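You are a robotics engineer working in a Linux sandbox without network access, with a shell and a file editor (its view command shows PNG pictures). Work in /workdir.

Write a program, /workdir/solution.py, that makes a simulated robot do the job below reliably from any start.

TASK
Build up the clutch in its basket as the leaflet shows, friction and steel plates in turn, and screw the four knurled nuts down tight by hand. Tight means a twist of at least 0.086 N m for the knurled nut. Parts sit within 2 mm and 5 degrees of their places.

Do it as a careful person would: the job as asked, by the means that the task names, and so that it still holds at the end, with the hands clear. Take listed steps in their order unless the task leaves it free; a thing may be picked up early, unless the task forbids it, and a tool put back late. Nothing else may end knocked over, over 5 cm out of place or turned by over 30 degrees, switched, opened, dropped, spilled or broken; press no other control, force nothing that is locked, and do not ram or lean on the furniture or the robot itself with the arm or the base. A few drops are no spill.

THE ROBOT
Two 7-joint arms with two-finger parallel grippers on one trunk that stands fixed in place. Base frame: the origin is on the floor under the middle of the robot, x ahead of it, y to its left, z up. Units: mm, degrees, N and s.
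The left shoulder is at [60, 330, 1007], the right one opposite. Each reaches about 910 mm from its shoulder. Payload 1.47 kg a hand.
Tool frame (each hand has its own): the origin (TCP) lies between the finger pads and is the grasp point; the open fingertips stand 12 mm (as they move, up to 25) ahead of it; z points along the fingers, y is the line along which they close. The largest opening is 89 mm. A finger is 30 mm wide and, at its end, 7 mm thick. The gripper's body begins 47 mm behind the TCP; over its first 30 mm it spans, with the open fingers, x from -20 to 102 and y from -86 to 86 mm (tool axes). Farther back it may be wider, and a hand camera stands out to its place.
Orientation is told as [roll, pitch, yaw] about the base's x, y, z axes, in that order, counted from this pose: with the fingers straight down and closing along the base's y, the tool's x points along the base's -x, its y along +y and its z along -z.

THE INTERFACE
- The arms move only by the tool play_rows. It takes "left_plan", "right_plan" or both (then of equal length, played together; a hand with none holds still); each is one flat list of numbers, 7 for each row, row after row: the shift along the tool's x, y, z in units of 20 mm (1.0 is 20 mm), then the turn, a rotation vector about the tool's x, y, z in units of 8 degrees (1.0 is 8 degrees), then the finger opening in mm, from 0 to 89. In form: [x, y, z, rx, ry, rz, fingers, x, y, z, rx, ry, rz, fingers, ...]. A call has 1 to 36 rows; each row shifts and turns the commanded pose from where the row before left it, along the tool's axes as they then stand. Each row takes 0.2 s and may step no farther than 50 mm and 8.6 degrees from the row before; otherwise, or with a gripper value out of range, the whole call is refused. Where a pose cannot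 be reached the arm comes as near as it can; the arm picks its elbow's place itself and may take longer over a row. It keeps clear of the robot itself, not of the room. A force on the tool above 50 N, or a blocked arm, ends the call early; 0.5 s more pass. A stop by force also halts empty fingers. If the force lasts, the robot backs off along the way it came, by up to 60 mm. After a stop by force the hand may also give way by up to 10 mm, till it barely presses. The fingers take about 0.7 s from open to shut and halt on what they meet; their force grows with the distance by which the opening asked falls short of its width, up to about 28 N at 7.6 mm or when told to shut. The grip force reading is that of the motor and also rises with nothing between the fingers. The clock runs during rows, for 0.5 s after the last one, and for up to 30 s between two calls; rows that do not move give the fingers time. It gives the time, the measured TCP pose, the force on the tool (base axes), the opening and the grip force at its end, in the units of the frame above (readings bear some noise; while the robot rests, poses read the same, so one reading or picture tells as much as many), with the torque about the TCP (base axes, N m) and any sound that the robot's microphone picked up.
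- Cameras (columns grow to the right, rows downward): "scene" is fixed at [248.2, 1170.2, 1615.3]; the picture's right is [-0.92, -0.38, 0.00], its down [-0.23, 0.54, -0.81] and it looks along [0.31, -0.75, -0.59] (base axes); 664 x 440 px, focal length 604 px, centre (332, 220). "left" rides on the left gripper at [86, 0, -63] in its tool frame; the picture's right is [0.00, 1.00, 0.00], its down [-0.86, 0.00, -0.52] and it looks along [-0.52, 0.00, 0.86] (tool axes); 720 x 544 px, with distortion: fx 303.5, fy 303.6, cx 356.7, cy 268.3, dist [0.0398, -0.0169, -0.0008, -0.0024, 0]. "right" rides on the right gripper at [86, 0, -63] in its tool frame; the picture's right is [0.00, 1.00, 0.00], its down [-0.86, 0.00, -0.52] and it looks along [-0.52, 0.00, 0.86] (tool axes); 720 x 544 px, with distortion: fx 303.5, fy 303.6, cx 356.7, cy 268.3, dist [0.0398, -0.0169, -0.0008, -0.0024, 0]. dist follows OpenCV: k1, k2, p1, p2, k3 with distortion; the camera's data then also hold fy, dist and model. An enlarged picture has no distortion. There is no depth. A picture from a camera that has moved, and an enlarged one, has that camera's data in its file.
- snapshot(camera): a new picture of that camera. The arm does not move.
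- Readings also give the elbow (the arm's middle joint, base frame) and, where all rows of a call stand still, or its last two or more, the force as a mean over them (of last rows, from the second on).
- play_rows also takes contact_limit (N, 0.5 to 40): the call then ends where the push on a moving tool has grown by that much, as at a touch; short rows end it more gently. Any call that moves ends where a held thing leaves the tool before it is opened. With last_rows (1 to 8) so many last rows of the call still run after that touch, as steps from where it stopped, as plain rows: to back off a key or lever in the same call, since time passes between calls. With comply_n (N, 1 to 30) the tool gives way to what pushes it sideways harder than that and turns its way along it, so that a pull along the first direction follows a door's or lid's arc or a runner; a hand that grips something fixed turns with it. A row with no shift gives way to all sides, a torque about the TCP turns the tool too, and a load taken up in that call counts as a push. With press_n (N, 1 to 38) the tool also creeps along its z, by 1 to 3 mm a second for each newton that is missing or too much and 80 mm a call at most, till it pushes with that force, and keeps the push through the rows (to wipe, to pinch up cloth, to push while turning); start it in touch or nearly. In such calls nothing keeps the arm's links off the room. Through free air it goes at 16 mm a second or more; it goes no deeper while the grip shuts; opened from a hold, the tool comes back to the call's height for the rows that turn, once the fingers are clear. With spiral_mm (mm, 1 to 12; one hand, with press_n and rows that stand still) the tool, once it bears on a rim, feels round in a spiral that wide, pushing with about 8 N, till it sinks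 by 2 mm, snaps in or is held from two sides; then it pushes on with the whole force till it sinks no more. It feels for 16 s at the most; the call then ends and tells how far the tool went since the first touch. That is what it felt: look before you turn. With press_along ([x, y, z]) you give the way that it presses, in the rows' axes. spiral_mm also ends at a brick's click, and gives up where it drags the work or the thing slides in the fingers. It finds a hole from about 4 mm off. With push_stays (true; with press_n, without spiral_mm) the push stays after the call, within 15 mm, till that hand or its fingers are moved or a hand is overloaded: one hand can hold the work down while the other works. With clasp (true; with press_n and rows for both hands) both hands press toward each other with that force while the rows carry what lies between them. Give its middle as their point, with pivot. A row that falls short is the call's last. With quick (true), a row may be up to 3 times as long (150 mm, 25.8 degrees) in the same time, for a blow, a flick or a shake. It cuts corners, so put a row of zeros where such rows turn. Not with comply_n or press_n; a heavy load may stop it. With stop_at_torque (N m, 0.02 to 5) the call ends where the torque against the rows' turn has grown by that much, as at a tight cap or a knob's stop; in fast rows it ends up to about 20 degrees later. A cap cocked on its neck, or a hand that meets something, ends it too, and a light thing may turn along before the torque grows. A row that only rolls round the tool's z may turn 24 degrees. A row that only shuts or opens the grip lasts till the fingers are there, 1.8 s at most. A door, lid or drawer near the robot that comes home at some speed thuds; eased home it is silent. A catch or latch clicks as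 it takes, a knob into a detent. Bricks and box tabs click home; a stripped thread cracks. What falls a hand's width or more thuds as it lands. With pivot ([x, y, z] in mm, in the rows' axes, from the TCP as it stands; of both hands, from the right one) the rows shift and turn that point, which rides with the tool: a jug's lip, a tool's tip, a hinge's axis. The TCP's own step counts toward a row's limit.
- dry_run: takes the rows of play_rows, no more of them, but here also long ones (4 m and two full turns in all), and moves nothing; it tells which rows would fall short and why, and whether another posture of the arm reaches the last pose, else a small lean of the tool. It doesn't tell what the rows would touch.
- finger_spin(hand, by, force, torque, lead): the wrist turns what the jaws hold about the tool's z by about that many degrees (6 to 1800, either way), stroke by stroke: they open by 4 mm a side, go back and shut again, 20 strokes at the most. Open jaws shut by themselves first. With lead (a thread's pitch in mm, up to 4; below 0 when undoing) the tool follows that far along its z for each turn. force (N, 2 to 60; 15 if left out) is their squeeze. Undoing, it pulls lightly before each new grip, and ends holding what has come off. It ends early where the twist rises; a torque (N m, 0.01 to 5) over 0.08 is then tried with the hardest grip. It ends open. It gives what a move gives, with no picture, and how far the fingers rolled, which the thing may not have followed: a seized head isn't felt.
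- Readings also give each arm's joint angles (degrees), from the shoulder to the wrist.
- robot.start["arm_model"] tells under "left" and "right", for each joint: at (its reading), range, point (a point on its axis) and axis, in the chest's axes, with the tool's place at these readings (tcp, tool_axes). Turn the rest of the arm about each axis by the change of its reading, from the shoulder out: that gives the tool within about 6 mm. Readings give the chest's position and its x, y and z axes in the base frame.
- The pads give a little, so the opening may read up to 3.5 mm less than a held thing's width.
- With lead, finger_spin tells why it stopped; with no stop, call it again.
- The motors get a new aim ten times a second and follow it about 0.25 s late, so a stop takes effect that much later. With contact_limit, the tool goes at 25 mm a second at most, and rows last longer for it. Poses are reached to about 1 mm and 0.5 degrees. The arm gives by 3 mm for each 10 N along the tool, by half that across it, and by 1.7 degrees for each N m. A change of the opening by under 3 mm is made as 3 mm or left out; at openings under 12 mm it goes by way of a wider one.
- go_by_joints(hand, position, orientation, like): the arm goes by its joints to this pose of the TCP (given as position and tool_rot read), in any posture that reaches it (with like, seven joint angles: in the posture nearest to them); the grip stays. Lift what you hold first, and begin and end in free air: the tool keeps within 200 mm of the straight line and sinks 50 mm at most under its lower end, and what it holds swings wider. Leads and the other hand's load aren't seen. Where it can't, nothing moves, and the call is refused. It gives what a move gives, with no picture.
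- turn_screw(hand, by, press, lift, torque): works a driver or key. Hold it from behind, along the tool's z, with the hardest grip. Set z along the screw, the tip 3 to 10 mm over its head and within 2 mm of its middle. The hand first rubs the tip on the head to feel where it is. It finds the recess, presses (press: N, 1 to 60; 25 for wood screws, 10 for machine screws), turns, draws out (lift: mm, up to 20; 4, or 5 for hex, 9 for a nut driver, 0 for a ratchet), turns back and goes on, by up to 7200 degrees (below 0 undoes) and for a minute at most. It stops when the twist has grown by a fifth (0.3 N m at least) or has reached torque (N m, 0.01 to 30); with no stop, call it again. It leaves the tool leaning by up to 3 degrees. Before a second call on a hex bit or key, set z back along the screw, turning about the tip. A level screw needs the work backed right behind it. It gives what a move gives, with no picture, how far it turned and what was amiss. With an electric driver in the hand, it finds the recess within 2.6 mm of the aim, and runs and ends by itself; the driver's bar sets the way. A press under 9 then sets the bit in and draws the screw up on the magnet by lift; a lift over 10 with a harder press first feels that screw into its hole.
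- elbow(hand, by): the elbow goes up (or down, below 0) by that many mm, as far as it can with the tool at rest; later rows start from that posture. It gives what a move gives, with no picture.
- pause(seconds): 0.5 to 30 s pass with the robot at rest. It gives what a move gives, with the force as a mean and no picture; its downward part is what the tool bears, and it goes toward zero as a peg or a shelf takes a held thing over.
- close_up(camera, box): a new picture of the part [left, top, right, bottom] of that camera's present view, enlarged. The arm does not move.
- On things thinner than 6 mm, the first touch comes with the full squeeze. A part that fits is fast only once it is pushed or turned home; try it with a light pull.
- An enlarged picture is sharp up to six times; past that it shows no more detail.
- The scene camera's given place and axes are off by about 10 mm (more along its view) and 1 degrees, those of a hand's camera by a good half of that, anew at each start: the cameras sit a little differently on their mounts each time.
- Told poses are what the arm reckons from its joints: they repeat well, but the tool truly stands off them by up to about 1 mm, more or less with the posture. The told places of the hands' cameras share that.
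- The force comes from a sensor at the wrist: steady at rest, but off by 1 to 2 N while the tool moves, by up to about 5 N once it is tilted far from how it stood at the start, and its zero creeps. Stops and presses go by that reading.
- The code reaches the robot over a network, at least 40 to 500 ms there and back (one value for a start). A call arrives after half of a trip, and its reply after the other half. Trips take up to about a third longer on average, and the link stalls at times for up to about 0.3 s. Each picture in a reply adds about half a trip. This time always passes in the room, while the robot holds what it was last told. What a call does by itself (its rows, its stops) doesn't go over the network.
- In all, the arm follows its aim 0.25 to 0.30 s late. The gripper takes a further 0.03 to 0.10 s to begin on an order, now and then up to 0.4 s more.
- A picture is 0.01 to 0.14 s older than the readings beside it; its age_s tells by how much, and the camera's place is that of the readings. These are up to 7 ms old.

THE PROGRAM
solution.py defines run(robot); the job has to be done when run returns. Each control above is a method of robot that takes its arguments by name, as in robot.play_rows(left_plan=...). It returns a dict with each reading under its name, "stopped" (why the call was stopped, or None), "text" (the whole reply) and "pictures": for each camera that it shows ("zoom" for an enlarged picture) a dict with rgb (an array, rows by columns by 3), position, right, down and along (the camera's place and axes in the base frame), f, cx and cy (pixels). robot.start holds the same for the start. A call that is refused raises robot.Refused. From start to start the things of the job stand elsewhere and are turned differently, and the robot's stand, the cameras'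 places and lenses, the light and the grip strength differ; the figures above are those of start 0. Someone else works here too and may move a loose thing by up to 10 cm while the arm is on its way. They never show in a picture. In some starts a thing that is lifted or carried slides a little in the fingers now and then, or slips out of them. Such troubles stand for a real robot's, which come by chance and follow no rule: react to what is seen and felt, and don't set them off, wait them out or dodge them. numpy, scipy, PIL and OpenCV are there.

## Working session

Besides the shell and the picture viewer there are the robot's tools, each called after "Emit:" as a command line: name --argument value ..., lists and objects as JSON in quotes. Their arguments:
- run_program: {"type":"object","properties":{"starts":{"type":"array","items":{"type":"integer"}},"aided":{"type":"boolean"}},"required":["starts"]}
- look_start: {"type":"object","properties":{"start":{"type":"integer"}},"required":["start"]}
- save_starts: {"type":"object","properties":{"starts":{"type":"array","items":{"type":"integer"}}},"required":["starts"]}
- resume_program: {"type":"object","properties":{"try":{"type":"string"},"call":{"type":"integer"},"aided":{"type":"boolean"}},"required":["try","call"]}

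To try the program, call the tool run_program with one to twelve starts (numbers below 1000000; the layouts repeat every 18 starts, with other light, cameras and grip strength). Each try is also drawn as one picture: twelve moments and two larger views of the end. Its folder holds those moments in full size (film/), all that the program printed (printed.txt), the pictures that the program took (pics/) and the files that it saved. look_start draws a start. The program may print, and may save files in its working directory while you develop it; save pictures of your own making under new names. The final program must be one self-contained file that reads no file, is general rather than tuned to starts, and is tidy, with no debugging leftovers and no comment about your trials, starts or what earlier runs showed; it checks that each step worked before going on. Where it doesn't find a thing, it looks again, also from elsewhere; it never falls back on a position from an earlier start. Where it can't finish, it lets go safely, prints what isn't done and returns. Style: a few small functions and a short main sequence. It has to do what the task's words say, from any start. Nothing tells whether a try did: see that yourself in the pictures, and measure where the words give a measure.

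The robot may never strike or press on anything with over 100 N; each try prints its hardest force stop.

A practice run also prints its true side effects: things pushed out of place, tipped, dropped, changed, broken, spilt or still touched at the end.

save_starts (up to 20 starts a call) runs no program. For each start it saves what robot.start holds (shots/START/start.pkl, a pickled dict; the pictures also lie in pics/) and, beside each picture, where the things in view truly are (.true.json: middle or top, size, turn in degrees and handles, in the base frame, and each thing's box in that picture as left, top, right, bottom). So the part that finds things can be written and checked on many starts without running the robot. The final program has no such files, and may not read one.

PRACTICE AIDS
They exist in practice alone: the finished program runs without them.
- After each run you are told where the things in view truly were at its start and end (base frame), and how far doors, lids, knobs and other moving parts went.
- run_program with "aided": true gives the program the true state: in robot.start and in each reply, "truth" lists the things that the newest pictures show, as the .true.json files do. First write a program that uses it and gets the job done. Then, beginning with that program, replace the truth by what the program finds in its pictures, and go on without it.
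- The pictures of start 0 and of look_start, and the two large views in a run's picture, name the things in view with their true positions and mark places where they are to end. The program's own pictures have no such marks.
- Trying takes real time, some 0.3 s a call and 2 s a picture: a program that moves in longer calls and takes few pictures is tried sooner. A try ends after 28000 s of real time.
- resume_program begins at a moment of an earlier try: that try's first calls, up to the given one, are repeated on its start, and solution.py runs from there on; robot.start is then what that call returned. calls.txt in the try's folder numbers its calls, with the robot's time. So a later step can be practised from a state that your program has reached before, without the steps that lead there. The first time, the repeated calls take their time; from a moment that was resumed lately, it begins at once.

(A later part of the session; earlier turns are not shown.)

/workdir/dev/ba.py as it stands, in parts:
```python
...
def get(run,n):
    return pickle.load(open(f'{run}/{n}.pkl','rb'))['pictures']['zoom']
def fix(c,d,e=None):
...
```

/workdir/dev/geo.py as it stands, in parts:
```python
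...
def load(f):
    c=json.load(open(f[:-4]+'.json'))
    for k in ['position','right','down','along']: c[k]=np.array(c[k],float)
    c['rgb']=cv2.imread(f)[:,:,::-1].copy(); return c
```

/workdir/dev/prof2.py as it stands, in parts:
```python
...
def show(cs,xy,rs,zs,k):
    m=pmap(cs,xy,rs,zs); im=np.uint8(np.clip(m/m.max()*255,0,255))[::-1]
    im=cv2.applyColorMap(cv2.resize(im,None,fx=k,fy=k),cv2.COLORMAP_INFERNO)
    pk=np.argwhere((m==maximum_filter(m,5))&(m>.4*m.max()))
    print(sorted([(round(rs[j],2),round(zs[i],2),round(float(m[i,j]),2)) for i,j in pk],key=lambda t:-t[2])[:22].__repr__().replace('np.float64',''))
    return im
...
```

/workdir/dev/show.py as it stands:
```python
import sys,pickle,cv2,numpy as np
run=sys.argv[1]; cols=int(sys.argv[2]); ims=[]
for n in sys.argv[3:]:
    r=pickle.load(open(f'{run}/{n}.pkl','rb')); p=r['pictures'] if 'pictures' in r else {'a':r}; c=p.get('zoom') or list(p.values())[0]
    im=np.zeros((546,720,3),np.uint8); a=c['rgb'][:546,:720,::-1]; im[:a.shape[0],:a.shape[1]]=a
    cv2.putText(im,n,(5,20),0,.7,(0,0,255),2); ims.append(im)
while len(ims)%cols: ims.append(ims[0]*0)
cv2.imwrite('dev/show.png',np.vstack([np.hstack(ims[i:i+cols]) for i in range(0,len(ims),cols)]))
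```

View /workdir/start0/pics/000_scene.png

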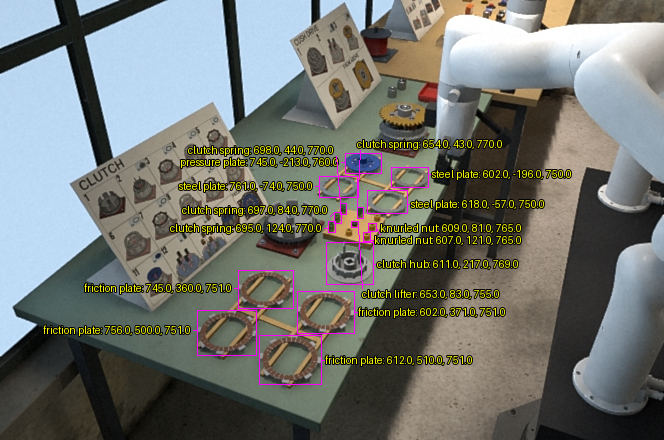

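```bash
cd /workdir; cat dev/dims.py; cat solution.py | tail -40; ls runs/006_start0 runs/007_start0; cat shots/0/pics/*left*.true.json | head -60; python3 dev/show.py runs/006_start0 3 b0 b3 h1 k1 s1 p1
```

```text
from ef import *
np.set_printoptions(precision=2,suppress=True,linewidth=150)
d=np.array([2.71,-7.89,0.21,-0.39,0.35,0.51])
def A(r,z,a0=0,a1=360,n=40,c=(0,0)):
    a=np.radians(a0+(np.arange(n)+.5)*(a1-a0)/n); return np.stack([c[0]+r*np.cos(a),c[1]+r*np.sin(a),z+0*a,-np.sin(a),np.cos(a),0*a],-1)
def L(p,q,n=3): return line(p,q,n=n)
def cams(run,g,idx,dd=d): return [prep(fix(get(run,f'{g}{i}'),dd)) for i in idx]
def fitdims(C,model,pose,dims,reaches=(8,6,4,3,2,2,1.5)):
    n=len(C); k=len(dims)
    def fn(x): return [(c,place(model(*x[4:4+k]),x[:3]+x[4+k+3*i:7+k+3*i],rz(x[3]))) for i,c in enumerate(C)]
    x=solve(fn,[*pose,*dims,*np.zeros(3*n)],reaches,prior=[3]*(4+k)+[.1]*(3*n)); print(x[:4],x[4:4+k],'per view',abs(x[4+k:]).max().round(2)); return [draw(c,E) for c,E in fn(x)]
R6='runs/006_start0'
steel=lambda ro,ri,rt,w: around(12,A(ro,0,0,30,10),A(ri,0,-5,5,3),place(np.vstack([L((rt,-w+1,0),(rt,w-1,0),4),L((rt+.6,w,0),(ri-1,w,0),2),L((rt+.6,-w,0),(ri-1,-w,0),2)]),0,rz(15)))
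hub=lambda rf,zf,ri,ro,zt,rb,rs,zs,rr,rt,wt: np.vstack([A(rf,zf,n=100),A(ri,zt,n=80),A(rb,zt,n=40),around(12,A(ro,zt,7,23,4),L((ro+.6,wt,zt),(rt-.6,wt,zt),2),L((ro+.6,-wt,zt),(rt-.6,-wt,zt),2),L((rt,-wt,zt),(rt,wt,zt),2)),around(4,A(rr,zs,n=12,c=(rs,0)),a0=45)])
pp=lambda ro,zt,ri,rk,zk,rs,rh,zh,rb: np.vstack([A(ro,zt,n=100),around(4,A(ri,zt,11,30,6),A(ri,zt,60,79,6)),A(rk,zk,n=40),around(4,A(rh,zh,n=16,c=(rs,0)),A(rb,zh,n=20,c=(rs,0)),a0=45)])
if __name__=='__main__':
    ims=fitdims(cams(R6,'s',range(5)),steel,[618,-57,751,0],[51,40.3,37,5.2])[:1]
    ims+=fitdims(cams(R6,'h',range(6)),hub,[611.3,216.5,740,7],[51,3,32.3,35.5,21,12.5,22,58,2,39,1.2])[1:5:3]
    T=cams(R6,'t',range(5),np.zeros(6))
    best=None
    for dx in (-6,0,6):
      for dy in (-6,0,6):
        fn=lambda x:[(fix(c,x[:6]),place(steel(51,40.3,37,5.2),x[6:9],rz(x[9]))) for c in T]
        x=solve(fn,[dx,dy,0,0,0,0,602,-196,751,14],[20,16,12,8,5,3,2],prior=[5,5,5,.5,.5,.5,1,1,.3,3])
        s=np.mean([((abs(((proj(c,E[:,:3])-u)*n).sum(1))<1)*w).mean() for c,E in fn(x) for u,n,w in [find_edges(c,E,3)]])
        if best is None or s>best[0]: best=(s,x)
    print(best); dr=best[1][:6]
    ims+=fitdims(cams(R6,'p',range(5),dr),pp,[745,-213,749,3],[51,4,31,11,22,22,4,4,8],(10,8,6,4,3,2,2))[0:5:2]
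    sheet(ims,3)
        rows+=[[0]*6+[s.grip]]*settle
        for i in range(0,len(rows),36):
            s.r=s.robot.play_rows(**{s.side+'_plan':[float(x) for r in rows[i:i+36] for x in r]},**k)
            if s.r['stopped']: print('STOP',s.r['stopped']); s.cp=s.p; s.cR=s.R; break
        return s.r
    def go(s,p,R=None,grip=None,step=40,ang=8,n=None,settle=0,**k):
        if grip is not None: s.grip=grip
        R=s.cR if R is None else R; p=np.array(p,float)
        rv=Rot.from_matrix(s.cR.T@R).as_rotvec(degrees=True); d=p-s.cp
        n=n or int(max(1,np.ceil(np.linalg.norm(d)/step),np.ceil(np.linalg.norm(rv)/ang)))
        return s.path([(s.cp+d*i/n,s.cR@Rot.from_rotvec(rv*i/n,degrees=True).as_matrix()) for i in range(1,n+1)],settle,**k)
    def err(s): return (s.p-s.cp).round(2),Rot.from_matrix(s.R@s.cR.T).as_rotvec(degrees=True).round(2)
    def st(s,tag=''): print(tag,s.p,'err',*s.err(),'F',s.get('force'),s.get('moment'),'w',s.get('gripper_width'),s.get('grip_force'),s.r['stopped'],s.r['clock'])
def save(name,r):
    pickle.dump(r,open(name+'.pkl','wb'))
def proj(c,P):
    d=np.asarray(P,float)-c['position']; x=d@c['right']/(d@c['along']); y=d@c['down']/(d@c['along'])
    return np.array([c['cx']+c['f']*x,c['cy']+c['f']*y])
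def zoom(A,Q,size,name):
    c=dict(position=A.p+A.R@[86,0,-63],right=A.R@[0,1,0],down=A.R@[-.855,0,-.518],along=A.R@[-.518,0,.855],f=303.5,cx=357,cy=268)
    u=proj(c,Q); h=min(size/2/((Q-c['position'])@c['along'])*303,271); u=np.clip(u,[1.32*h,h],[720-1.32*h,544-h])
    r=A.robot.close_up(camera=A.side,box=[u[0]-1.32*h,u[1]-h,u[0]+1.32*h,u[1]+h]); save(name,{**A.r,**r})
def scene(A,Q,name):
    sc=A.robot.start['pictures']['scene']; u=proj(sc,Q)
    save(name,A.robot.close_up(camera='scene',box=[u[0]-66,u[1]-44,u[0]+66,u[1]+44]))
def truth(r,name,near):
    return min([t for t in r['truth'] if t['name']==name],key=lambda t:np.linalg.norm(np.array(t['centre'][:2])-near[:2]))
def run(robot):
    L=Arm(robot,'left')
    L.go([520,330,1050],rpy(0,0,85),settle=3); L.go([600,300,1000],lean(-13,0),settle=3)
    p=np.array([784.6,160,860]); R=lean(-13,12)
    L.go(p,R,settle=4)
    rng=np.random.default_rng(0); log=[]
    def mv(d,tag,**k):
        a=L.p; L.go(L.cp+d,settle=2,**k); log.append((tag,d,L.p-a,L.p-L.cp,L.R,L.p))
    for ax in range(3):
        for s in (3,-3,3,-3,3.3,3.3,-3.3,-3.3,1,1,1,1,.5,.5,.5,.5,.5,.5): mv(R[:,ax]*s,f't{ax}')
    for ax in range(3):
        for s in (3,-3,3,-3,3.3,3.3,-3.3,-3.3): mv(np.eye(3)[ax]*s,f'b{ax}')
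    save('log',log)
runs/006_start0:
b0.pkl
b1.pkl
b2.pkl
b3.pkl
b4.pkl
b5.pkl
b6.pkl
b7.pkl
calls.txt
f0.pkl
f1.pkl
f2.pkl
f3.pkl
f4.pkl
film
film.png
h0.pkl
h1.pkl
h2.pkl
h3.pkl
h4.pkl
h5.pkl
k0.pkl
k1.pkl
k2.pkl
k3.pkl
k4.pkl
n0.pkl
n1.pkl
p0.pkl
p1.pkl
p2.pkl
p3.pkl
p4.pkl
pics
printed.txt
s0.pkl
s1.pkl
s2.pkl
s3.pkl
s4.pkl
solution.py
sp0.pkl
sp1.pkl
t0.pkl
t1.pkl
t2.pkl
t3.pkl
t4.pkl

runs/007_start0:
b0.pkl
b1.pkl
b2.pkl
b3.pkl
b4.pkl
calls.txt
f0.pkl
f1.pkl
f2.pkl
f3.pkl
f4.pkl
f5.pkl
f6.pkl
f7.pkl
film
film.png
g0.pkl
g1.pkl
g2.pkl
g3.pkl
g4.pkl
pics
printed.txt
solution.py
{"time_s": 0.0, "things": [{"name": "clutch hub", "centre": [611.0, 217.0, 769.0], "size": [103.0, 103.0, 58.0], "yaw": -83.0, "tilt": 0, "foot_top_z": [740.0, 798.0], "box": [352, 276, 425, 346]}, {"name": "friction plate", "centre": [602.0, 371.0, 751.0], "size": [115.0, 115.0, 3.0], "yaw": -72.0, "tilt": 0, "foot_top_z": [749.0, 752.0], "box": [457, 268, 546, 335]}, {"name": "steel plate", "centre": [618.0, -57.0, 750.0], "size": [102.0, 102.0, 2.0], "yaw": -90.0, "tilt": 0, "foot_top_z": [749.0, 751.0], "box": [151, 286, 230, 343]}, {"name": "friction plate", "centre": [612.0, 510.0, 751.0], "size": [115.0, 115.0, 3.0], "yaw": -72.0, "tilt": 0, "foot_top_z": [749.0, 752.0], "box": [555, 274, 647, 340]}, {"name": "steel plate", "centre": [602.0, -196.0, 750.0], "size": [102.0, 102.0, 2.0], "yaw": -76.0, "tilt": 0, "foot_top_z": [749.0, 751.0], "box": [37, 276, 124, 336]}, {"name": "friction plate", "centre": [745.0, 360.0, 751.0], "size": [115.0, 115.0, 3.0], "yaw": -72.0, "tilt": 0, "foot_top_z": [749.0, 752.0], "box": [436, 348, 500, 396]}, {"name": "steel plate", "centre": [761.0, -74.0, 750.0], "size": [102.0, 102.0, 2.0], "yaw": -62.0, "tilt": 0, "foot_top_z": [749.0, 751.0], "box": [171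, 362, 238, 403]}, {"name": "friction plate", "centre": [756.0, 500.0, 751.0], "size": [115.0, 115.0, 3.0], "yaw": -72.0, "tilt": 0, "foot_top_z": [749.0, 752.0], "box": [520, 353, 596, 400]}, {"name": "pressure plate", "centre": [745.0, -213.0, 760.0], "size": [102.0, 102.0, 22.0], "yaw": -87.0, "tilt": 0, "foot_top_z": [749.0, 771.0], "box": [75, 355, 148, 401]}, {"name": "clutch lifter", "centre": [653.0, 83.0, 755.0], "size": [16.0, 16.0, 25.0], "yaw": -88.0, "tilt": 0, "foot_top_z": [742.0, 767.0], "box": [288, 333, 301, 345]}, {"name": "clutch spring", "centre": [654.0, 43.0, 770.0], "size": [15.0, 15.0, 24.0], "yaw": -88.0, "tilt": 0, "foot_top_z": [758.0, 782.0], "box": [257, 334, 272, 354]}, {"name": "clutch spring", "centre": [695.0, 124.0, 770.0], "size": [15.0, 15.0, 24.0], "yaw": -88.0, "tilt": 0, "foot_top_z": [758.0, 782.0], "box": [319, 354, 330, 373]}, {"name": "clutch spring", "centre": [697.0, 84.0, 770.0], "size": [15.0, 15.0, 24.0], "yaw": -88.0, "tilt": 0, "foot_top_z": [758.0, 782.0], "box": [291, 355, 304, 374]}, {"name": "clutch spring", "centre": [698.0, 44.0, 770.0], "size": [15.0, 15.0, 24.0], "yaw": -88.0, "tilt": 0, "foot_top_z": [758.0, 782.0], "box": [264, 356, 277, 375]}, {"name": "knurled nut", "centre": [607.0, 121.0, 765.0], "size": [17.0, 17.0, 14.0], "yaw": -178.0, "tilt": 0, "foot_top_z": [758.0, 772.0], "box": [313, 307, 326, 323]}, {"name": "knurled nut", "centre": [609.0, 81.0, 765.0], "size": [17.0, 17.0, 14.0], "yaw": -178.0, "tilt": 0, "foot_top_z": [758.0, 772.0], "box": [283, 308, 297, 324]}]}
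```

View /workdir/dev/show.png

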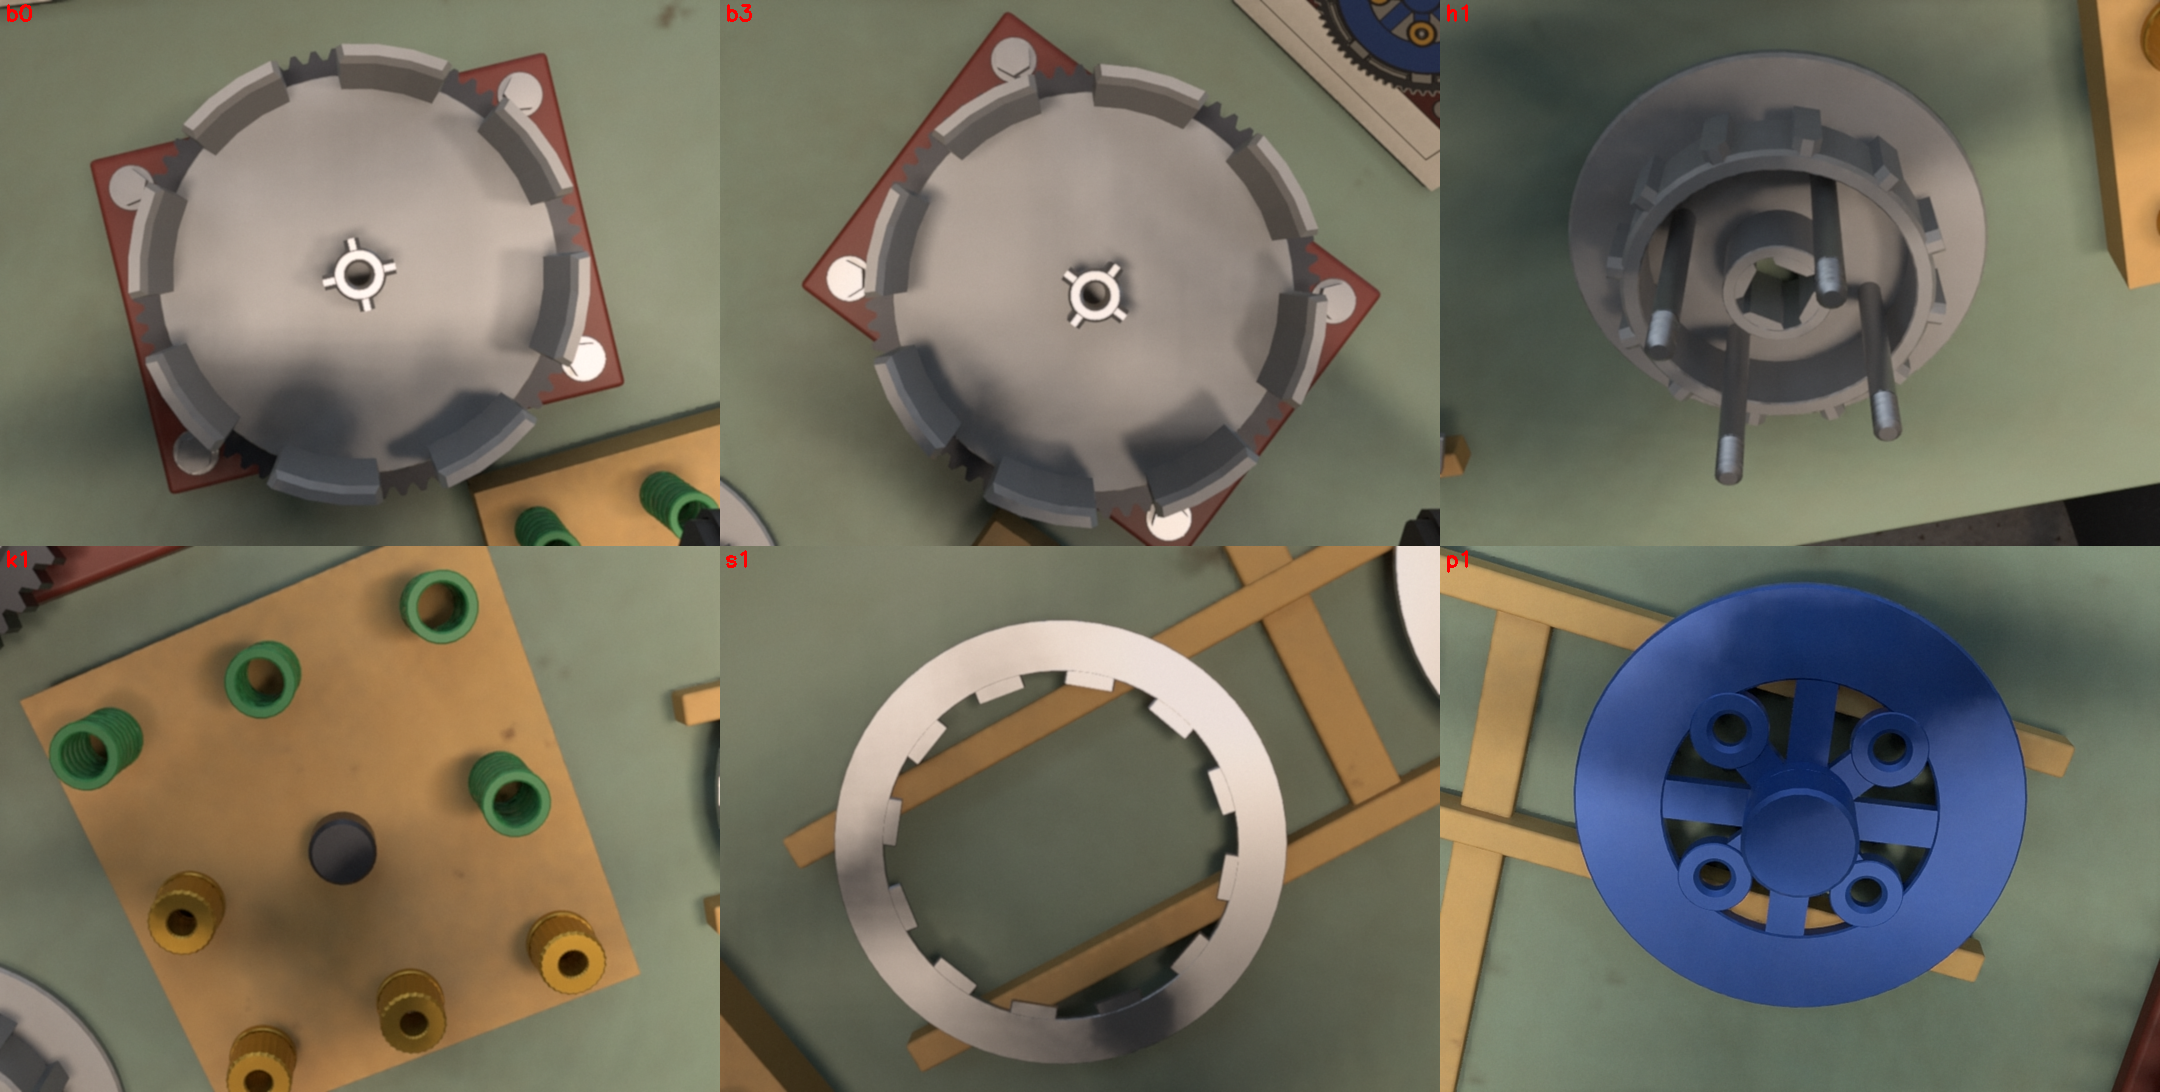

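View /workdir/dev/leaf.png

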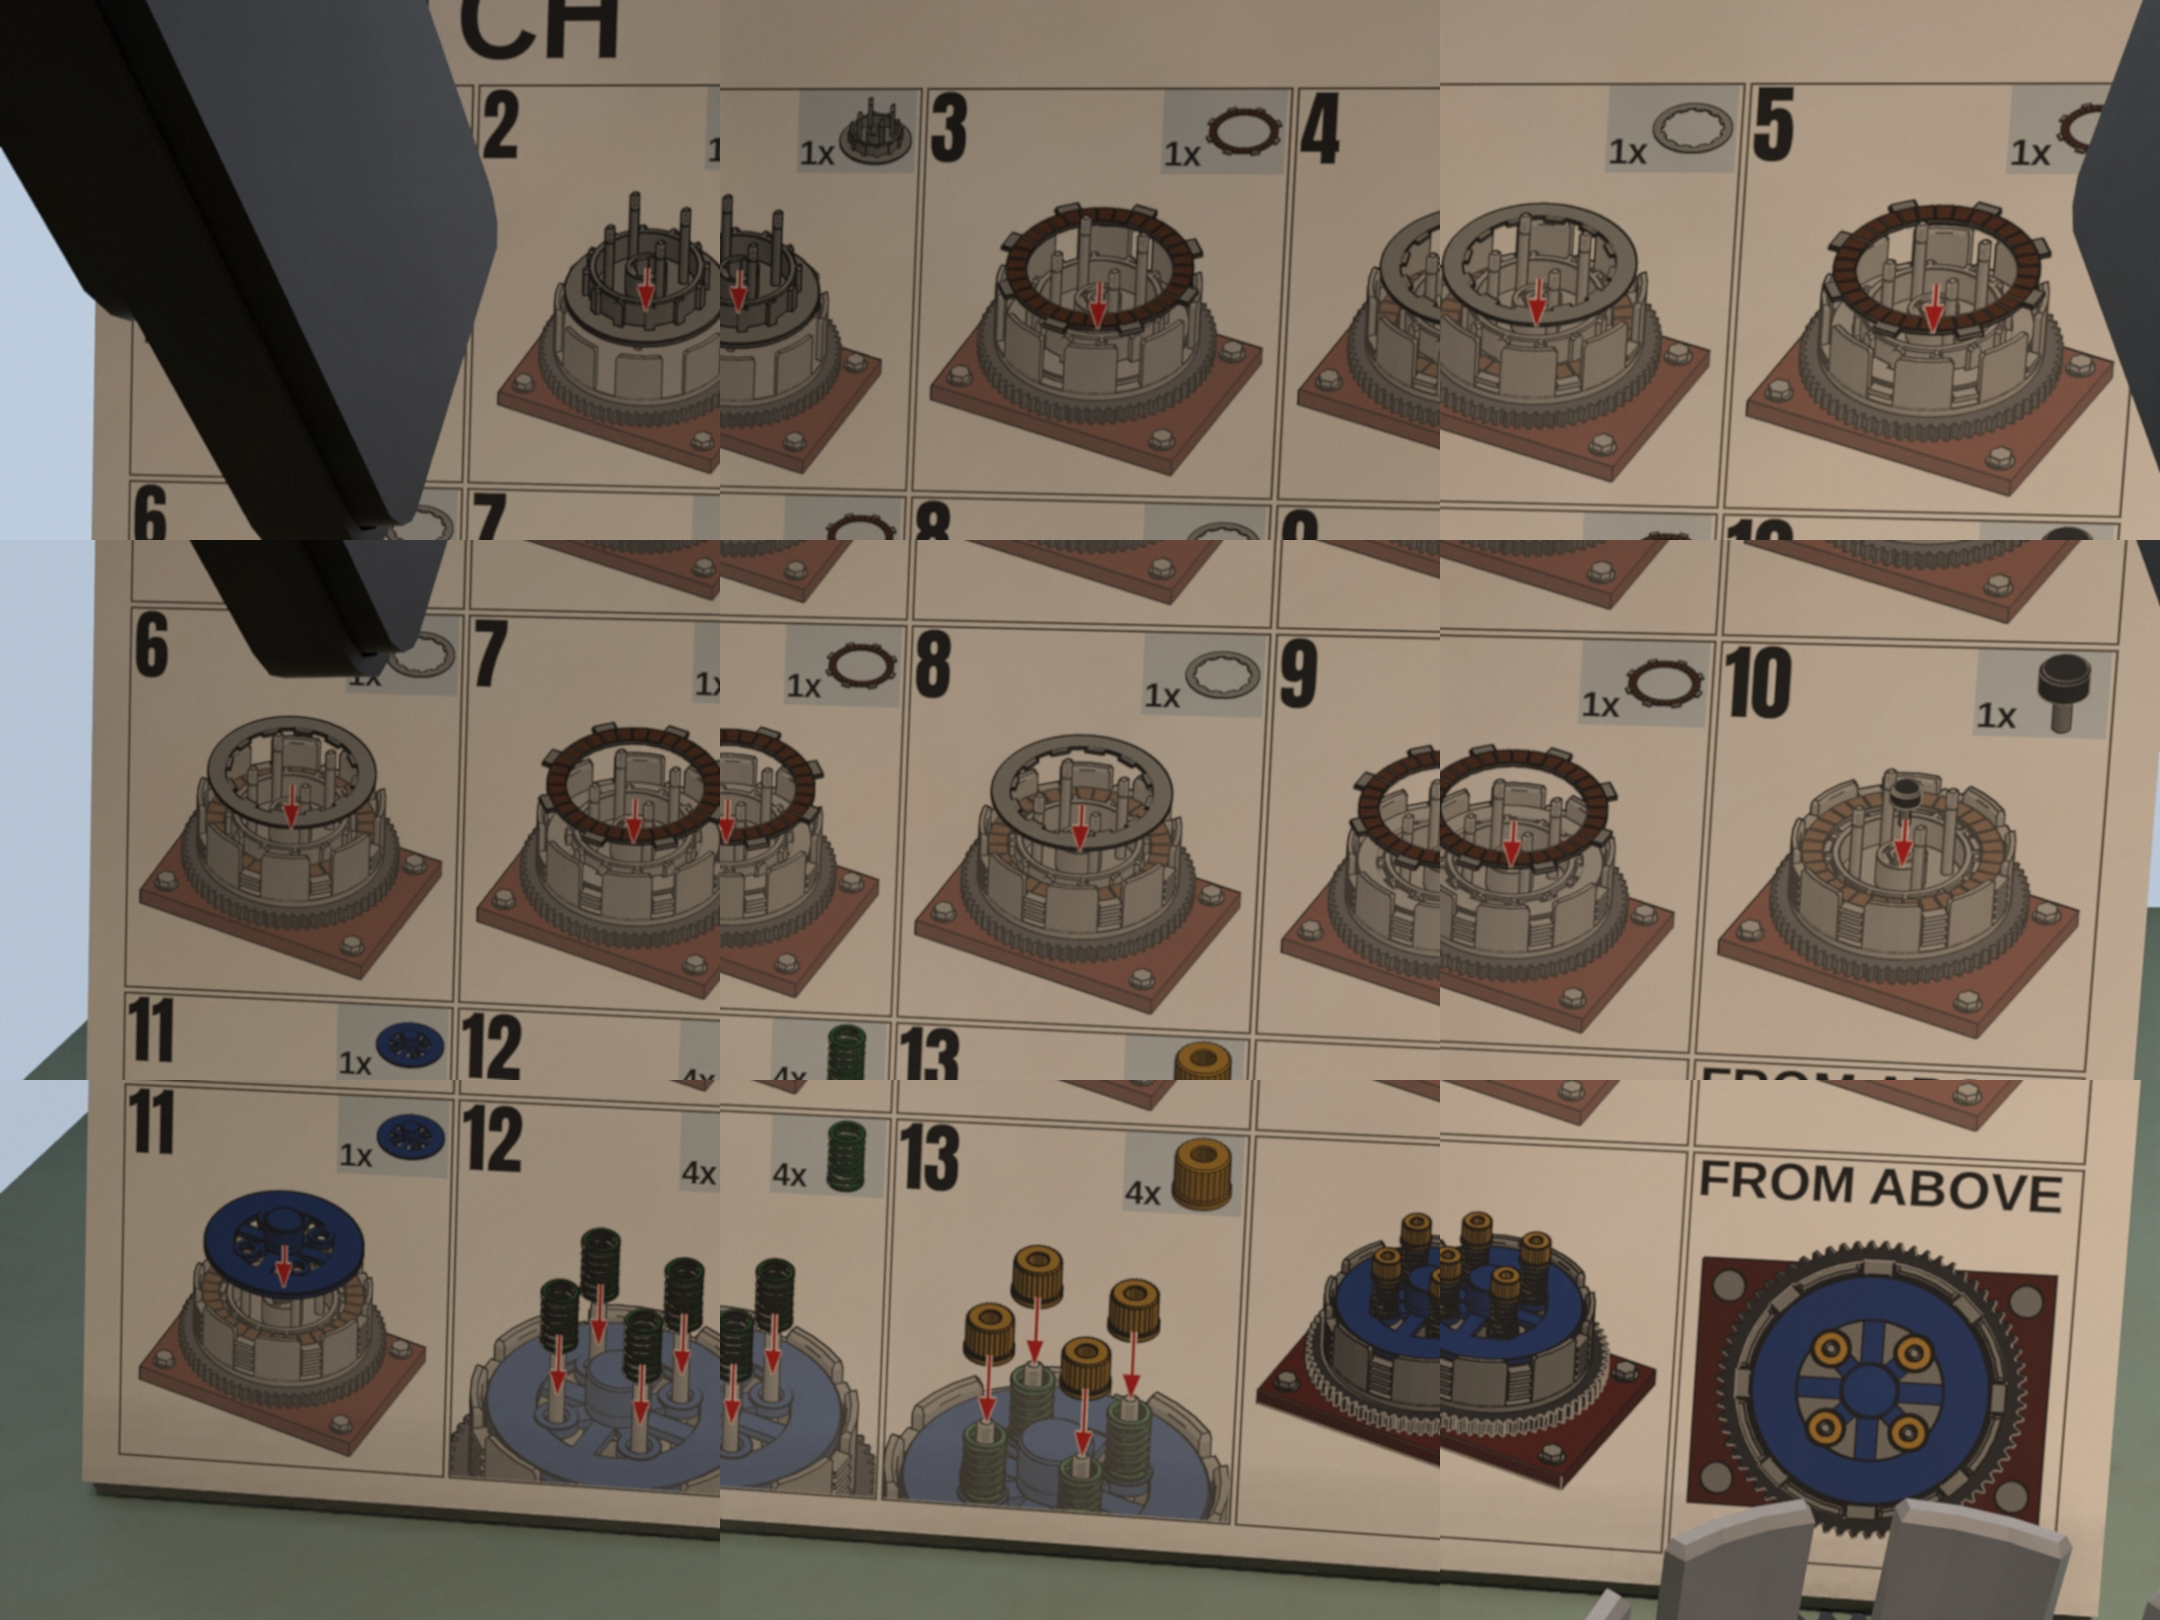

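```bash
cd /workdir; cat > dev/lib2.py <<'EOF'
import numpy as np, cv2, pickle, json
from scipy.spatial.transform import Rotation as Rot
np.set_printoptions(precision=2,suppress=True,linewidth=170)
R0=np.diag([-1.,1,-1]); Z=np.array([0,0,1.])
def rpy(r,p,y): return Rot.from_euler('xyz',[r,p,y],degrees=True).as_matrix()@R0
def lean(az,th): return rpy(0,th,180+az)
def rv(v): return Rot.from_rotvec(v,degrees=True).as_matrix()
def rz(a): return rv([0,0,a])
def T(p=(0,0,0),R=np.eye(3)):
    M=np.eye(4); M[:3,:3]=R; M[:3,3]=p; return M
inv=np.linalg.inv
def at(x,y,z,yaw=0): return T((x,y,z),rz(yaw))
def vec(M): return np.r_[M[:3,3],Rot.from_matrix(M[:3,:3]).as_rotvec(degrees=True)]
def up(M,d): return T(Z*d)@M
def tip(w): return 24.4-54.7+np.sqrt(54.7**2-((w-18)/2)**2)
MOUNT={'left':[2.71,-7.89,0.21,-0.39,0.35,0.51],'right':[-0.38,-1.25,4.59,-0.76,0.14,-0.33]}
class View:
    def __init__(s,c,mount):
        u,_,vt=np.linalg.svd(np.column_stack([c['right'],c['down'],c['along']]))
        s.told=T(c['position'],u@vt); s.mount(mount); s.f=c['f']; s.c=np.array([c['cx'],c['cy']]); s.rgb=c['rgb']
        s.im=cv2.GaussianBlur(np.sqrt(s.rgb.astype(np.float32))*16,(0,0),.8)
    def mount(s,m): s.pose=s.told@T(m[:3],rv(m[3:6])); return s
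    def proj(s,P):
        q=(P-s.pose[:3,3])@s.pose[:3,:3]; return s.c+s.f*q[...,:2]/q[...,2:]
def arc(r,z,a0=0,a1=360,n=40,c=(0,0)):
    a=np.radians(a0+(np.arange(n)+.5)*(a1-a0)/n); return np.stack([c[0]+r*np.cos(a),c[1]+r*np.sin(a),z+0*a,-np.sin(a),np.cos(a),0*a],-1)
def line(p,q,n=3):
    p,q=np.array(p,float),np.array(q,float); L=np.linalg.norm(q-p)
    return np.c_[p+(q-p)*((np.arange(n)+.5)/n)[:,None],np.tile((q-p)/L,(n,1))]
def place(E,M): return np.c_[E[:,:3]@M[:3,:3].T+M[:3,3],E[:,3:]@M[:3,:3].T]
def around(n,*E,a0=0):
    E=np.vstack(E); return np.vstack([place(E,at(0,0,0,a0+360*i/n)) for i in range(n)])
def tooth(r0,r1,w,z,n=3): return np.vstack([line((r1,-w*.85,z),(r1,w*.85,z),n+1),line((r0,w,z),(r1,w,z),n),line((r0,-w,z),(r1,-w,z),n)])
M_FR=around(8,arc(40.7,3,0,45,12),arc(51.5,3,9,36,8),tooth(52,57.5,6.45,3,4))
M_ST=around(12,arc(50.9,2,0,30,10),arc(39.9,2,-6,6,3),place(tooth(39.3,36.8,5.25,2),at(0,0,0,15)))
M_HUB=np.vstack([arc(50.9,3.4,n=100),arc(32.15,21.2,n=80),arc(12.6,21.2),around(12,arc(35.5,21.2,7,23,4),tooth(36,39.5,1.26,21.2,2)),around(4,arc(1.95,57.7,n=12,c=(25,0)),a0=45)])
M_PP=np.vstack([arc(51.1,3.9,n=100),around(4,arc(31.6,3.9,11,30,6),arc(31.6,3.9,60,79,6)),arc(11.5,22),around(4,arc(4.9,5.1,n=16,c=(25,0)),arc(8.3,5.1,n=20,c=(25,0)),a0=45)])
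M_BK=around(8,arc(53.8,30,10,35,8),arc(56.6,30,10,35,8),arc(52.3,28.3,10,35,8))
M_SH=np.vstack([arc(4,20,n=20),around(4,arc(6.25,20,20,70,5),tooth(6.5,9.5,1.2,20,2))])
M_NUT=np.vstack([arc(7.8,14),arc(3.25,14,n=24)])
M_SP=np.vstack([arc(7.25,24),arc(5.06,24,n=28)])
M_LI=arc(7.3,25)
def find_edges(c,E,reach):
    uv=c.proj(E[:,:3]); t=c.proj(E[:,:3]+.1*E[:,3:])-uv; t/=np.linalg.norm(t,axis=1)[:,None]+1e-9
    n=np.c_[-t[:,1],t[:,0]]; s=np.arange(-np.ceil(reach)-2,np.ceil(reach)+2.1,.5)
    pr=0
    for k in (-2,0,2):
        q=(uv[:,None]+k*t[:,None]+s[None,:,None]*n[:,None]).astype(np.float32)
        pr=pr+cv2.remap(c.im,q[...,0],q[...,1],cv2.INTER_LINEAR,borderMode=cv2.BORDER_REPLICATE)/3
    g=np.linalg.norm(pr[:,2:]-pr[:,:-2],axis=-1); s=s[1:-1]
    pk=(g[:,1:-1]>=g[:,2:])&(g[:,1:-1]>g[:,:-2])
    sc=pk*(g[:,1:-1]/(g[:,1:-1]+10))*np.exp(-.5*(s[1:-1]/reach*1.5)**2)
    j=sc.argmax(1)+1; i=np.arange(len(j)); a,b,d=g[i,j-1],g[i,j],g[i,j+1]
    off=s[j]+.5*np.clip(.5*(a-d)/np.minimum(a-2*b+d,-1e-6),-.5,.5)
    h,w=c.im.shape[:2]; ok=(uv[:,0]>3)&(uv[:,0]<w-4)&(uv[:,1]>3)&(uv[:,1]<h-4)&(sc.max(1)>0)
    return uv+off[:,None]*n,n,ok*np.clip((b-2)/8,0,1)
def solve(fn,x,reaches,prior):
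    x=np.array(x,float); x0=x.copy(); Pm=np.diag(1/np.array(prior,float)**2)
    for reach in reaches:
        obs=[find_edges(c,E,reach) for c,E in fn(x)]
        res=lambda x:np.concatenate([((c.proj(E[:,:3])-u)*n).sum(1) for (c,E),(u,n,w) in zip(fn(x),obs)])
        w0=np.concatenate([o[2] for o in obs]); r=res(x)
        J=np.column_stack([(res(x+1e-3*e)-r)/1e-3 for e in np.eye(len(x))]); dx=np.zeros(len(x))
        for it in range(6):
            w=w0/(1+((r+J@dx)/max(reach/4,.4))**2)
            dx=-np.linalg.solve(J.T@(w[:,None]*J)+Pm,J.T@(w*r)+Pm@(x-x0))
        x=x+dx
    return x,((abs(res(x))<1.2)*w0).mean()
FLAT=[5,5,.02,.01,.01,5]; FREE=[5,5,5,5,5,5]; ROUND=[5,5,.01,.01,.01,.01]
def fit(views,E,M,prior=FLAT,reaches=(12,8,6,4,3,2,2)):
    pose=lambda x:M@T(x[:3],rv(x[3:]))
    x,s=solve(lambda x:[(v,place(E,pose(x))) for v in views],np.zeros(6),reaches,prior)
    return pose(x),s
def draw(c,E,name=None):
    im=c.rgb[:,:,::-1].copy()
    for u in c.proj(E[:,:3]): cv2.circle(im,tuple((u*16).astype(int)),12,(0,0,255),-1,cv2.LINE_AA,4)
    if name: cv2.imwrite(name+'.png',im)
    return im
class Arm:
    def __init__(s,robot,side):
        s.robot=robot; s.side=side; s.r=robot.start; s.grip=89.; s.aim=s.pose
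    @property
    def pose(s): return T(s.r[s.side+'_position'],rpy(*s.r[s.side+'_tool_rot']))
    def get(s,k): return s.r[s.side+'_'+k]
    def path(s,poses,settle=0,**k):
        rows=[]
        for M in poses:
            if isinstance(M,tuple): M,s.grip=M
            rows.append([*(vec(inv(s.aim)@M)/[20,20,20,8,8,8]),s.grip]); s.aim=M
        rows+=[[0]*6+[s.grip]]*settle
        for i in range(0,len(rows),36):
            s.r=s.robot.play_rows(**{s.side+'_plan':[float(x) for r in rows[i:i+36] for x in r]},**k)
            if s.r['stopped']: print('STOP',s.r['stopped']); s.aim=s.pose; break
        return s.r
    def go(s,M,grip=None,step=40,ang=8,n=None,settle=2,**k):
        if grip is not None: s.grip=grip
        d=vec(inv(s.aim)@M)
        n=n or int(max(1,np.ceil(np.linalg.norm(d[:3])/step),np.ceil(np.linalg.norm(d[3:])/ang)))
        return s.path([s.aim@T(d[:3]*i/n,rv(d[3:]*i/n)) for i in range(1,n+1)],settle,**k)
    def jaws(s,w,n=3): s.grip=w; return s.path([],n)
    def st(s,tag=''): print(tag,s.pose[:3,3],'err',vec(s.pose)[:3]-vec(s.aim)[:3],vec(s.pose@inv(s.aim))[3:],'F',s.get('force'),s.get('moment'),'w',s.get('gripper_width'),s.get('grip_force'),'J',np.round(s.get('joint angles')).astype(int),s.r['clock'])
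    def look(s,Q,size,name=None):
        m=MOUNT[s.side]; C=s.pose@T([86,0,-63],np.array([[0,-.855,-.518],[1,0,0],[0,-.518,.855]]))@T(m[:3],rv(m[3:]))
        q=(np.array(Q)-C[:3,3])@C[:3,:3]; u=[357,268]+303.5*q[:2]/q[2]; h=min(size/2/q[2]*303,271); u=np.clip(u,[1.32*h,h],[720-1.32*h,544-h])
        r=s.robot.close_up(camera=s.side,box=[u[0]-1.32*h,u[1]-h,u[0]+1.32*h,u[1]+h])
        if name: save(name,{**s.r,**r})
        return View(r['pictures']['zoom'],m)
    def see(s,E,M,size,name,prior=FLAT,**k):
        v=s.look((M@np.r_[E[:,:3].mean(0),1])[:3],size,name); N,sc=fit([v],E,M,prior,**k); draw(v,place(E,N),name)
        print('  see',name,vec(N),'moved',vec(inv(M)@N),round(sc,2)); return N
def save(name,r): pickle.dump(r,open(name+'.pkl','wb'))
def scene(A,Q,name,h=44):
    u=View(A.robot.start['pictures']['scene'] if 'scene' in A.robot.start.get('pictures',{}) else A.robot.snapshot(camera='scene')['pictures']['scene'],np.zeros(6)).proj(np.array(Q,float))
    r=A.robot.close_up(camera='scene',box=[u[0]-1.5*h,u[1]-h,u[0]+1.5*h,u[1]+h]); cv2.imwrite(name+'.png',r['pictures']['zoom']['rgb'][:,:,::-1])
def tool(G,az,th,zt):
    """tool pose with tool point (0,0,zt) at G"""
    R=lean(az,th); return T(np.array(G)-R[:,2]*zt,R)
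def yaw(M): return np.degrees(np.arctan2(M[1,0],M[0,0]))
def wrap(a,p): return (a+p/2)%p-p/2
EOF
cat > dev/sh.py <<'EOF'
import sys,cv2,numpy as np,os,pickle
run=sys.argv[1]; cols=int(sys.argv[2]); ims=[]
for n in sys.argv[3:]:
    if os.path.exists(f'{run}/{n}.png'): a=cv2.imread(f'{run}/{n}.png')
    else:
        r=pickle.load(open(f'{run}/{n}.pkl','rb')); p=r['pictures']; a=(p.get('zoom') or list(p.values())[0])['rgb'][:,:,::-1]
    im=np.zeros((546,720,3),np.uint8); a=a[:546,:720]; im[:a.shape[0],:a.shape[1]]=a
    cv2.putText(im,n,(5,20),0,.7,(0,0,255),2); ims.append(im)
while len(ims)%cols: ims.append(ims[0]*0)
im=np.vstack([np.hstack(ims[i:i+cols]) for i in range(0,len(ims),cols)])
if im.shape[1]>1700: im=cv2.resize(im,None,fx=1700/im.shape[1],fy=1700/im.shape[1],interpolation=cv2.INTER_AREA)
cv2.imwrite('dev/show.png',im)
EOF
cat > dev/t1.py <<'EOF'
def run(robot):
    L=Arm(robot,'left')
    L.go(T([520,330,1050],rpy(0,0,85))); L.go(T([600,300,1000],lean(-13,0)))
    B=at(785,159.7,777)
    L.go(tool([785,160,880],-45,12,0),settle=3); L.st('over basket')
    B=L.see(np.vstack([M_BK,M_SH]),B,150,'b0',[5,5,5,.01,.01,5])
    H=at(611.5,216.5,740,6.8)
    L.go(tool([611.5,216.5,880],-38,12,0),grip=75,settle=3); L.st('over hub')
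    H=L.see(M_HUB,H,150,'h0',[5,5,5,.01,.01,5])
    G=tool(H[:3,3]+Z*46,yaw(H)-45,12,7)
    L.go(up(G,50)); L.go(G,step=15,settle=3); L.st('at hub'); L.jaws(0,5); L.st('gripped')
    hold=inv(L.pose)@H
    L.go(up(G,20),step=8); L.st('lift'); L.go(up(G,90),step=20)
    hold=inv(L.pose)@L.see(M_HUB,L.pose@hold,150,'h1',FREE)
    L.go(up(B,45)@inv(hold),step=25,settle=3); L.st('hover')
    hold=inv(L.pose)@L.see(M_HUB,L.pose@hold,150,'h2',FREE)
    L.go(up(B,36)@inv(hold),settle=3); L.st('hover2'); print(vec(inv(B)@L.pose@hold))
    L.go(up(B,-3)@inv(hold),step=3,contact_limit=6); L.st('down'); print(vec(inv(B)@L.pose@hold))
    L.see(M_HUB,L.pose@hold,150,'h3',FREE)
    L.jaws(66,3); L.go(up(L.aim,70),step=20)
    L.see(M_HUB,B,150,'h4',FREE); scene(L,[785,160,800],'s0')
EOF
cat dev/lib2.py dev/t1.py > solution.py
```

```text
(no output)
```

Emit:
run_program --starts '[0]' --aided true

```text
start 0: the program ran to its end; ended at 37 s after 21 calls; force stops 0; side effects: none; picture: runs/010_start0/film.png
truly, at the start (base frame, mm): clutch hub middle [611.0, 217.0, 769.0], turned -83.0 degrees; friction plate middle [602.0, 371.0, 751.0], turned -72.0 degrees; steel plate middle [618.0, -57.0, 750.0], turned -90.0 degrees; friction plate middle [612.0, 510.0, 751.0], turned -72.0 degrees; steel plate middle [602.0, -196.0, 750.0], turned -76.0 degrees; friction plate middle [745.0, 360.0, 751.0], turned -72.0 degrees; steel plate middle [761.0, -74.0, 750.0], turned -62.0 degrees; friction plate middle [756.0, 500.0, 751.0], turned -72.0 degrees; pressure plate middle [745.0, -213.0, 760.0], turned -87.0 degrees; clutch lifter middle [653.0, 83.0, 755.0], turned -88.0 degrees; clutch spring middle [654.0, 43.0, 770.0], turned -88.0 degrees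; clutch spring middle [695.0, 124.0, 770.0], turned -88.0 degrees; clutch spring middle [697.0, 84.0, 770.0], turned -88.0 degrees; clutch spring middle [698.0, 44.0, 770.0], turned -88.0 degrees; knurled nut middle [607.0, 121.0, 765.0], turned -178.0 degrees; knurled nut middle [609.0, 81.0, 765.0], turned -178.0 degrees
truly, at the end (base frame, mm): clutch hub middle [785.0, 159.0, 805.0], turned -90.0 degrees; friction plate middle [602.0, 371.0, 751.0], turned -72.0 degrees; steel plate middle [618.0, -57.0, 750.0], turned -90.0 degrees; friction plate middle [612.0, 510.0, 751.0], turned -72.0 degrees; steel plate middle [602.0, -196.0, 750.0], turned -76.0 degrees; friction plate middle [745.0, 360.0, 751.0], turned -72.0 degrees; steel plate middle [761.0, -74.0, 750.0], turned -62.0 degrees; friction plate middle [756.0, 500.0, 751.0], turned -72.0 degrees; pressure plate middle [745.0, -213.0, 760.0], turned -87.0 degrees; clutch lifter middle [653.0, 83.0, 755.0], turned -88.0 degrees; clutch spring middle [654.0, 43.0, 770.0], turned -88.0 degrees; clutch spring middle [695.0, 124.0, 770.0], turned -88.0 degrees; clutch spring middle [697.0, 84.0, 770.0], turned -88.0 degrees; clutch spring middle [698.0, 44.0, 770.0], turned -88.0 degrees; knurled nut middle [607.0, 121.0, 765.0], turned -178.0 degrees; knurled nut middle [609.0, 81.0, 765.0], turned -178.0 degrees
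over basket [785.3 160.4 880.8] err [0.3 0.4 0.8] [-0.07  0.07 -0.02] F [0.0, 0.0, 0.0] [0.0, -0.01, -0.01] w 88.7 0.1 J [ 23  61 -30  45  35  70 -45] 9.4
  see b0 [785.37 158.96 776.62  -0.    -0.    -0.75] moved [ 0.37 -0.74 -0.38 -0.   -0.   -0.75] 0.68
over hub [611.5 216.6 880.2] err [0.  0.1 0.2] [ 0.22 -0.04 -0.16] F [0.2, -0.2, 0.2] [0.03, 0.03, 0.0] w 74.8 0.0 J [ 50  22 -44 113  30  44 -49] 12.3
  see h0 [611.43 216.5  739.04   0.    -0.     6.73] moved [-0.07  0.01 -0.96  0.   -0.   -0.07] 0.7
at hub [609.6 217.7 792.4] err [-0.69  0.3   0.52] [-0.01  0.14  0.05] F [-0.2, -0.2, 0.0] [0.03, -0.02, 0.01] w 74.8 0.0 J [ 43  31 -34 115  41  34 -57] 16.3
gripped [609.6 217.6 792.5] err [-0.69  0.2   0.62] [-0.01  0.14  0.05] F [-0.1, -0.5, -0.1] [0.08, 0.0, 0.01] w 56.0 27.7 J [ 43  31 -34 115  41  34 -57] 18.4
lift [610.7 217.5 812.5] err [0.41 0.1  0.62] [-0.01  0.14  0.05] F [0.0, 0.0, -2.0] [0.01, 0.02, 0.0] w 56.0 28.1 J [ 46  29 -38 115  40  37 -56] 20.2
  see h1 [611.33 216.95 828.95   0.19   0.07   6.74] moved [-0.2   0.07  0.22  0.19  0.05  0.01] 0.56
hover [784.  160.5 874.8] err [ 0.15  0.11 -0.07] [-0.02 -0.16  0.19] F [0.0, -0.2, -2.1] [0.03, -0.01, -0.01] w 56.0 27.8 J [ 24  61 -31  47  36  69 -46] 25.6
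  see h2 [785.35 159.29 821.86  -0.1   -0.09  -0.6 ] moved [-0.33  0.23  0.3  -0.07  0.07 -0.03] 0.52
hover2 [783.8 160.8 865.5] err [-0.31  0.71 -0.06] [-0.1  -0.09  0.16] F [0.0, -0.3, -2.0] [0.05, 0.01, 0.0] w 56.0 27.7 J [ 24  61 -30  48  36  68 -47] 27.7
[-0.23  0.62 35.94 -0.1  -0.09  0.16]
down [784.1 160.6 828.6] err [-0.01  0.51  2.04] [-0.1  -0.09  0.16] F [-0.4, 0.5, 0.4] [-0.05, 0.07, 0.01] w 56.0 27.3 J [ 25  63 -29  51  37  63 -48] 31.7
[ 0.07  0.43 -0.96 -0.1  -0.09  0.16]
  see h3 [785.28 159.11 775.61   0.24   0.15  -0.58] moved [-0.17 -0.28 -0.05  0.34  0.24  0.01] 0.5
  see h4 [785.3  159.17 775.26   0.12   0.06  -0.58] moved [-0.07  0.21 -1.36  0.12  0.06  0.17] 0.72
```

```bash
cd /workdir; python3 dev/sh.py runs/010_start0 3 b0 h0 h2 h3 h4 s0; cat runs/010_start0/calls.txt | tail -5
```

```text
17 31.9 s close_up
18 33.7 s play_rows
19 35.6 s play_rows
20 35.9 s close_up
21 36.4 s close_up
```

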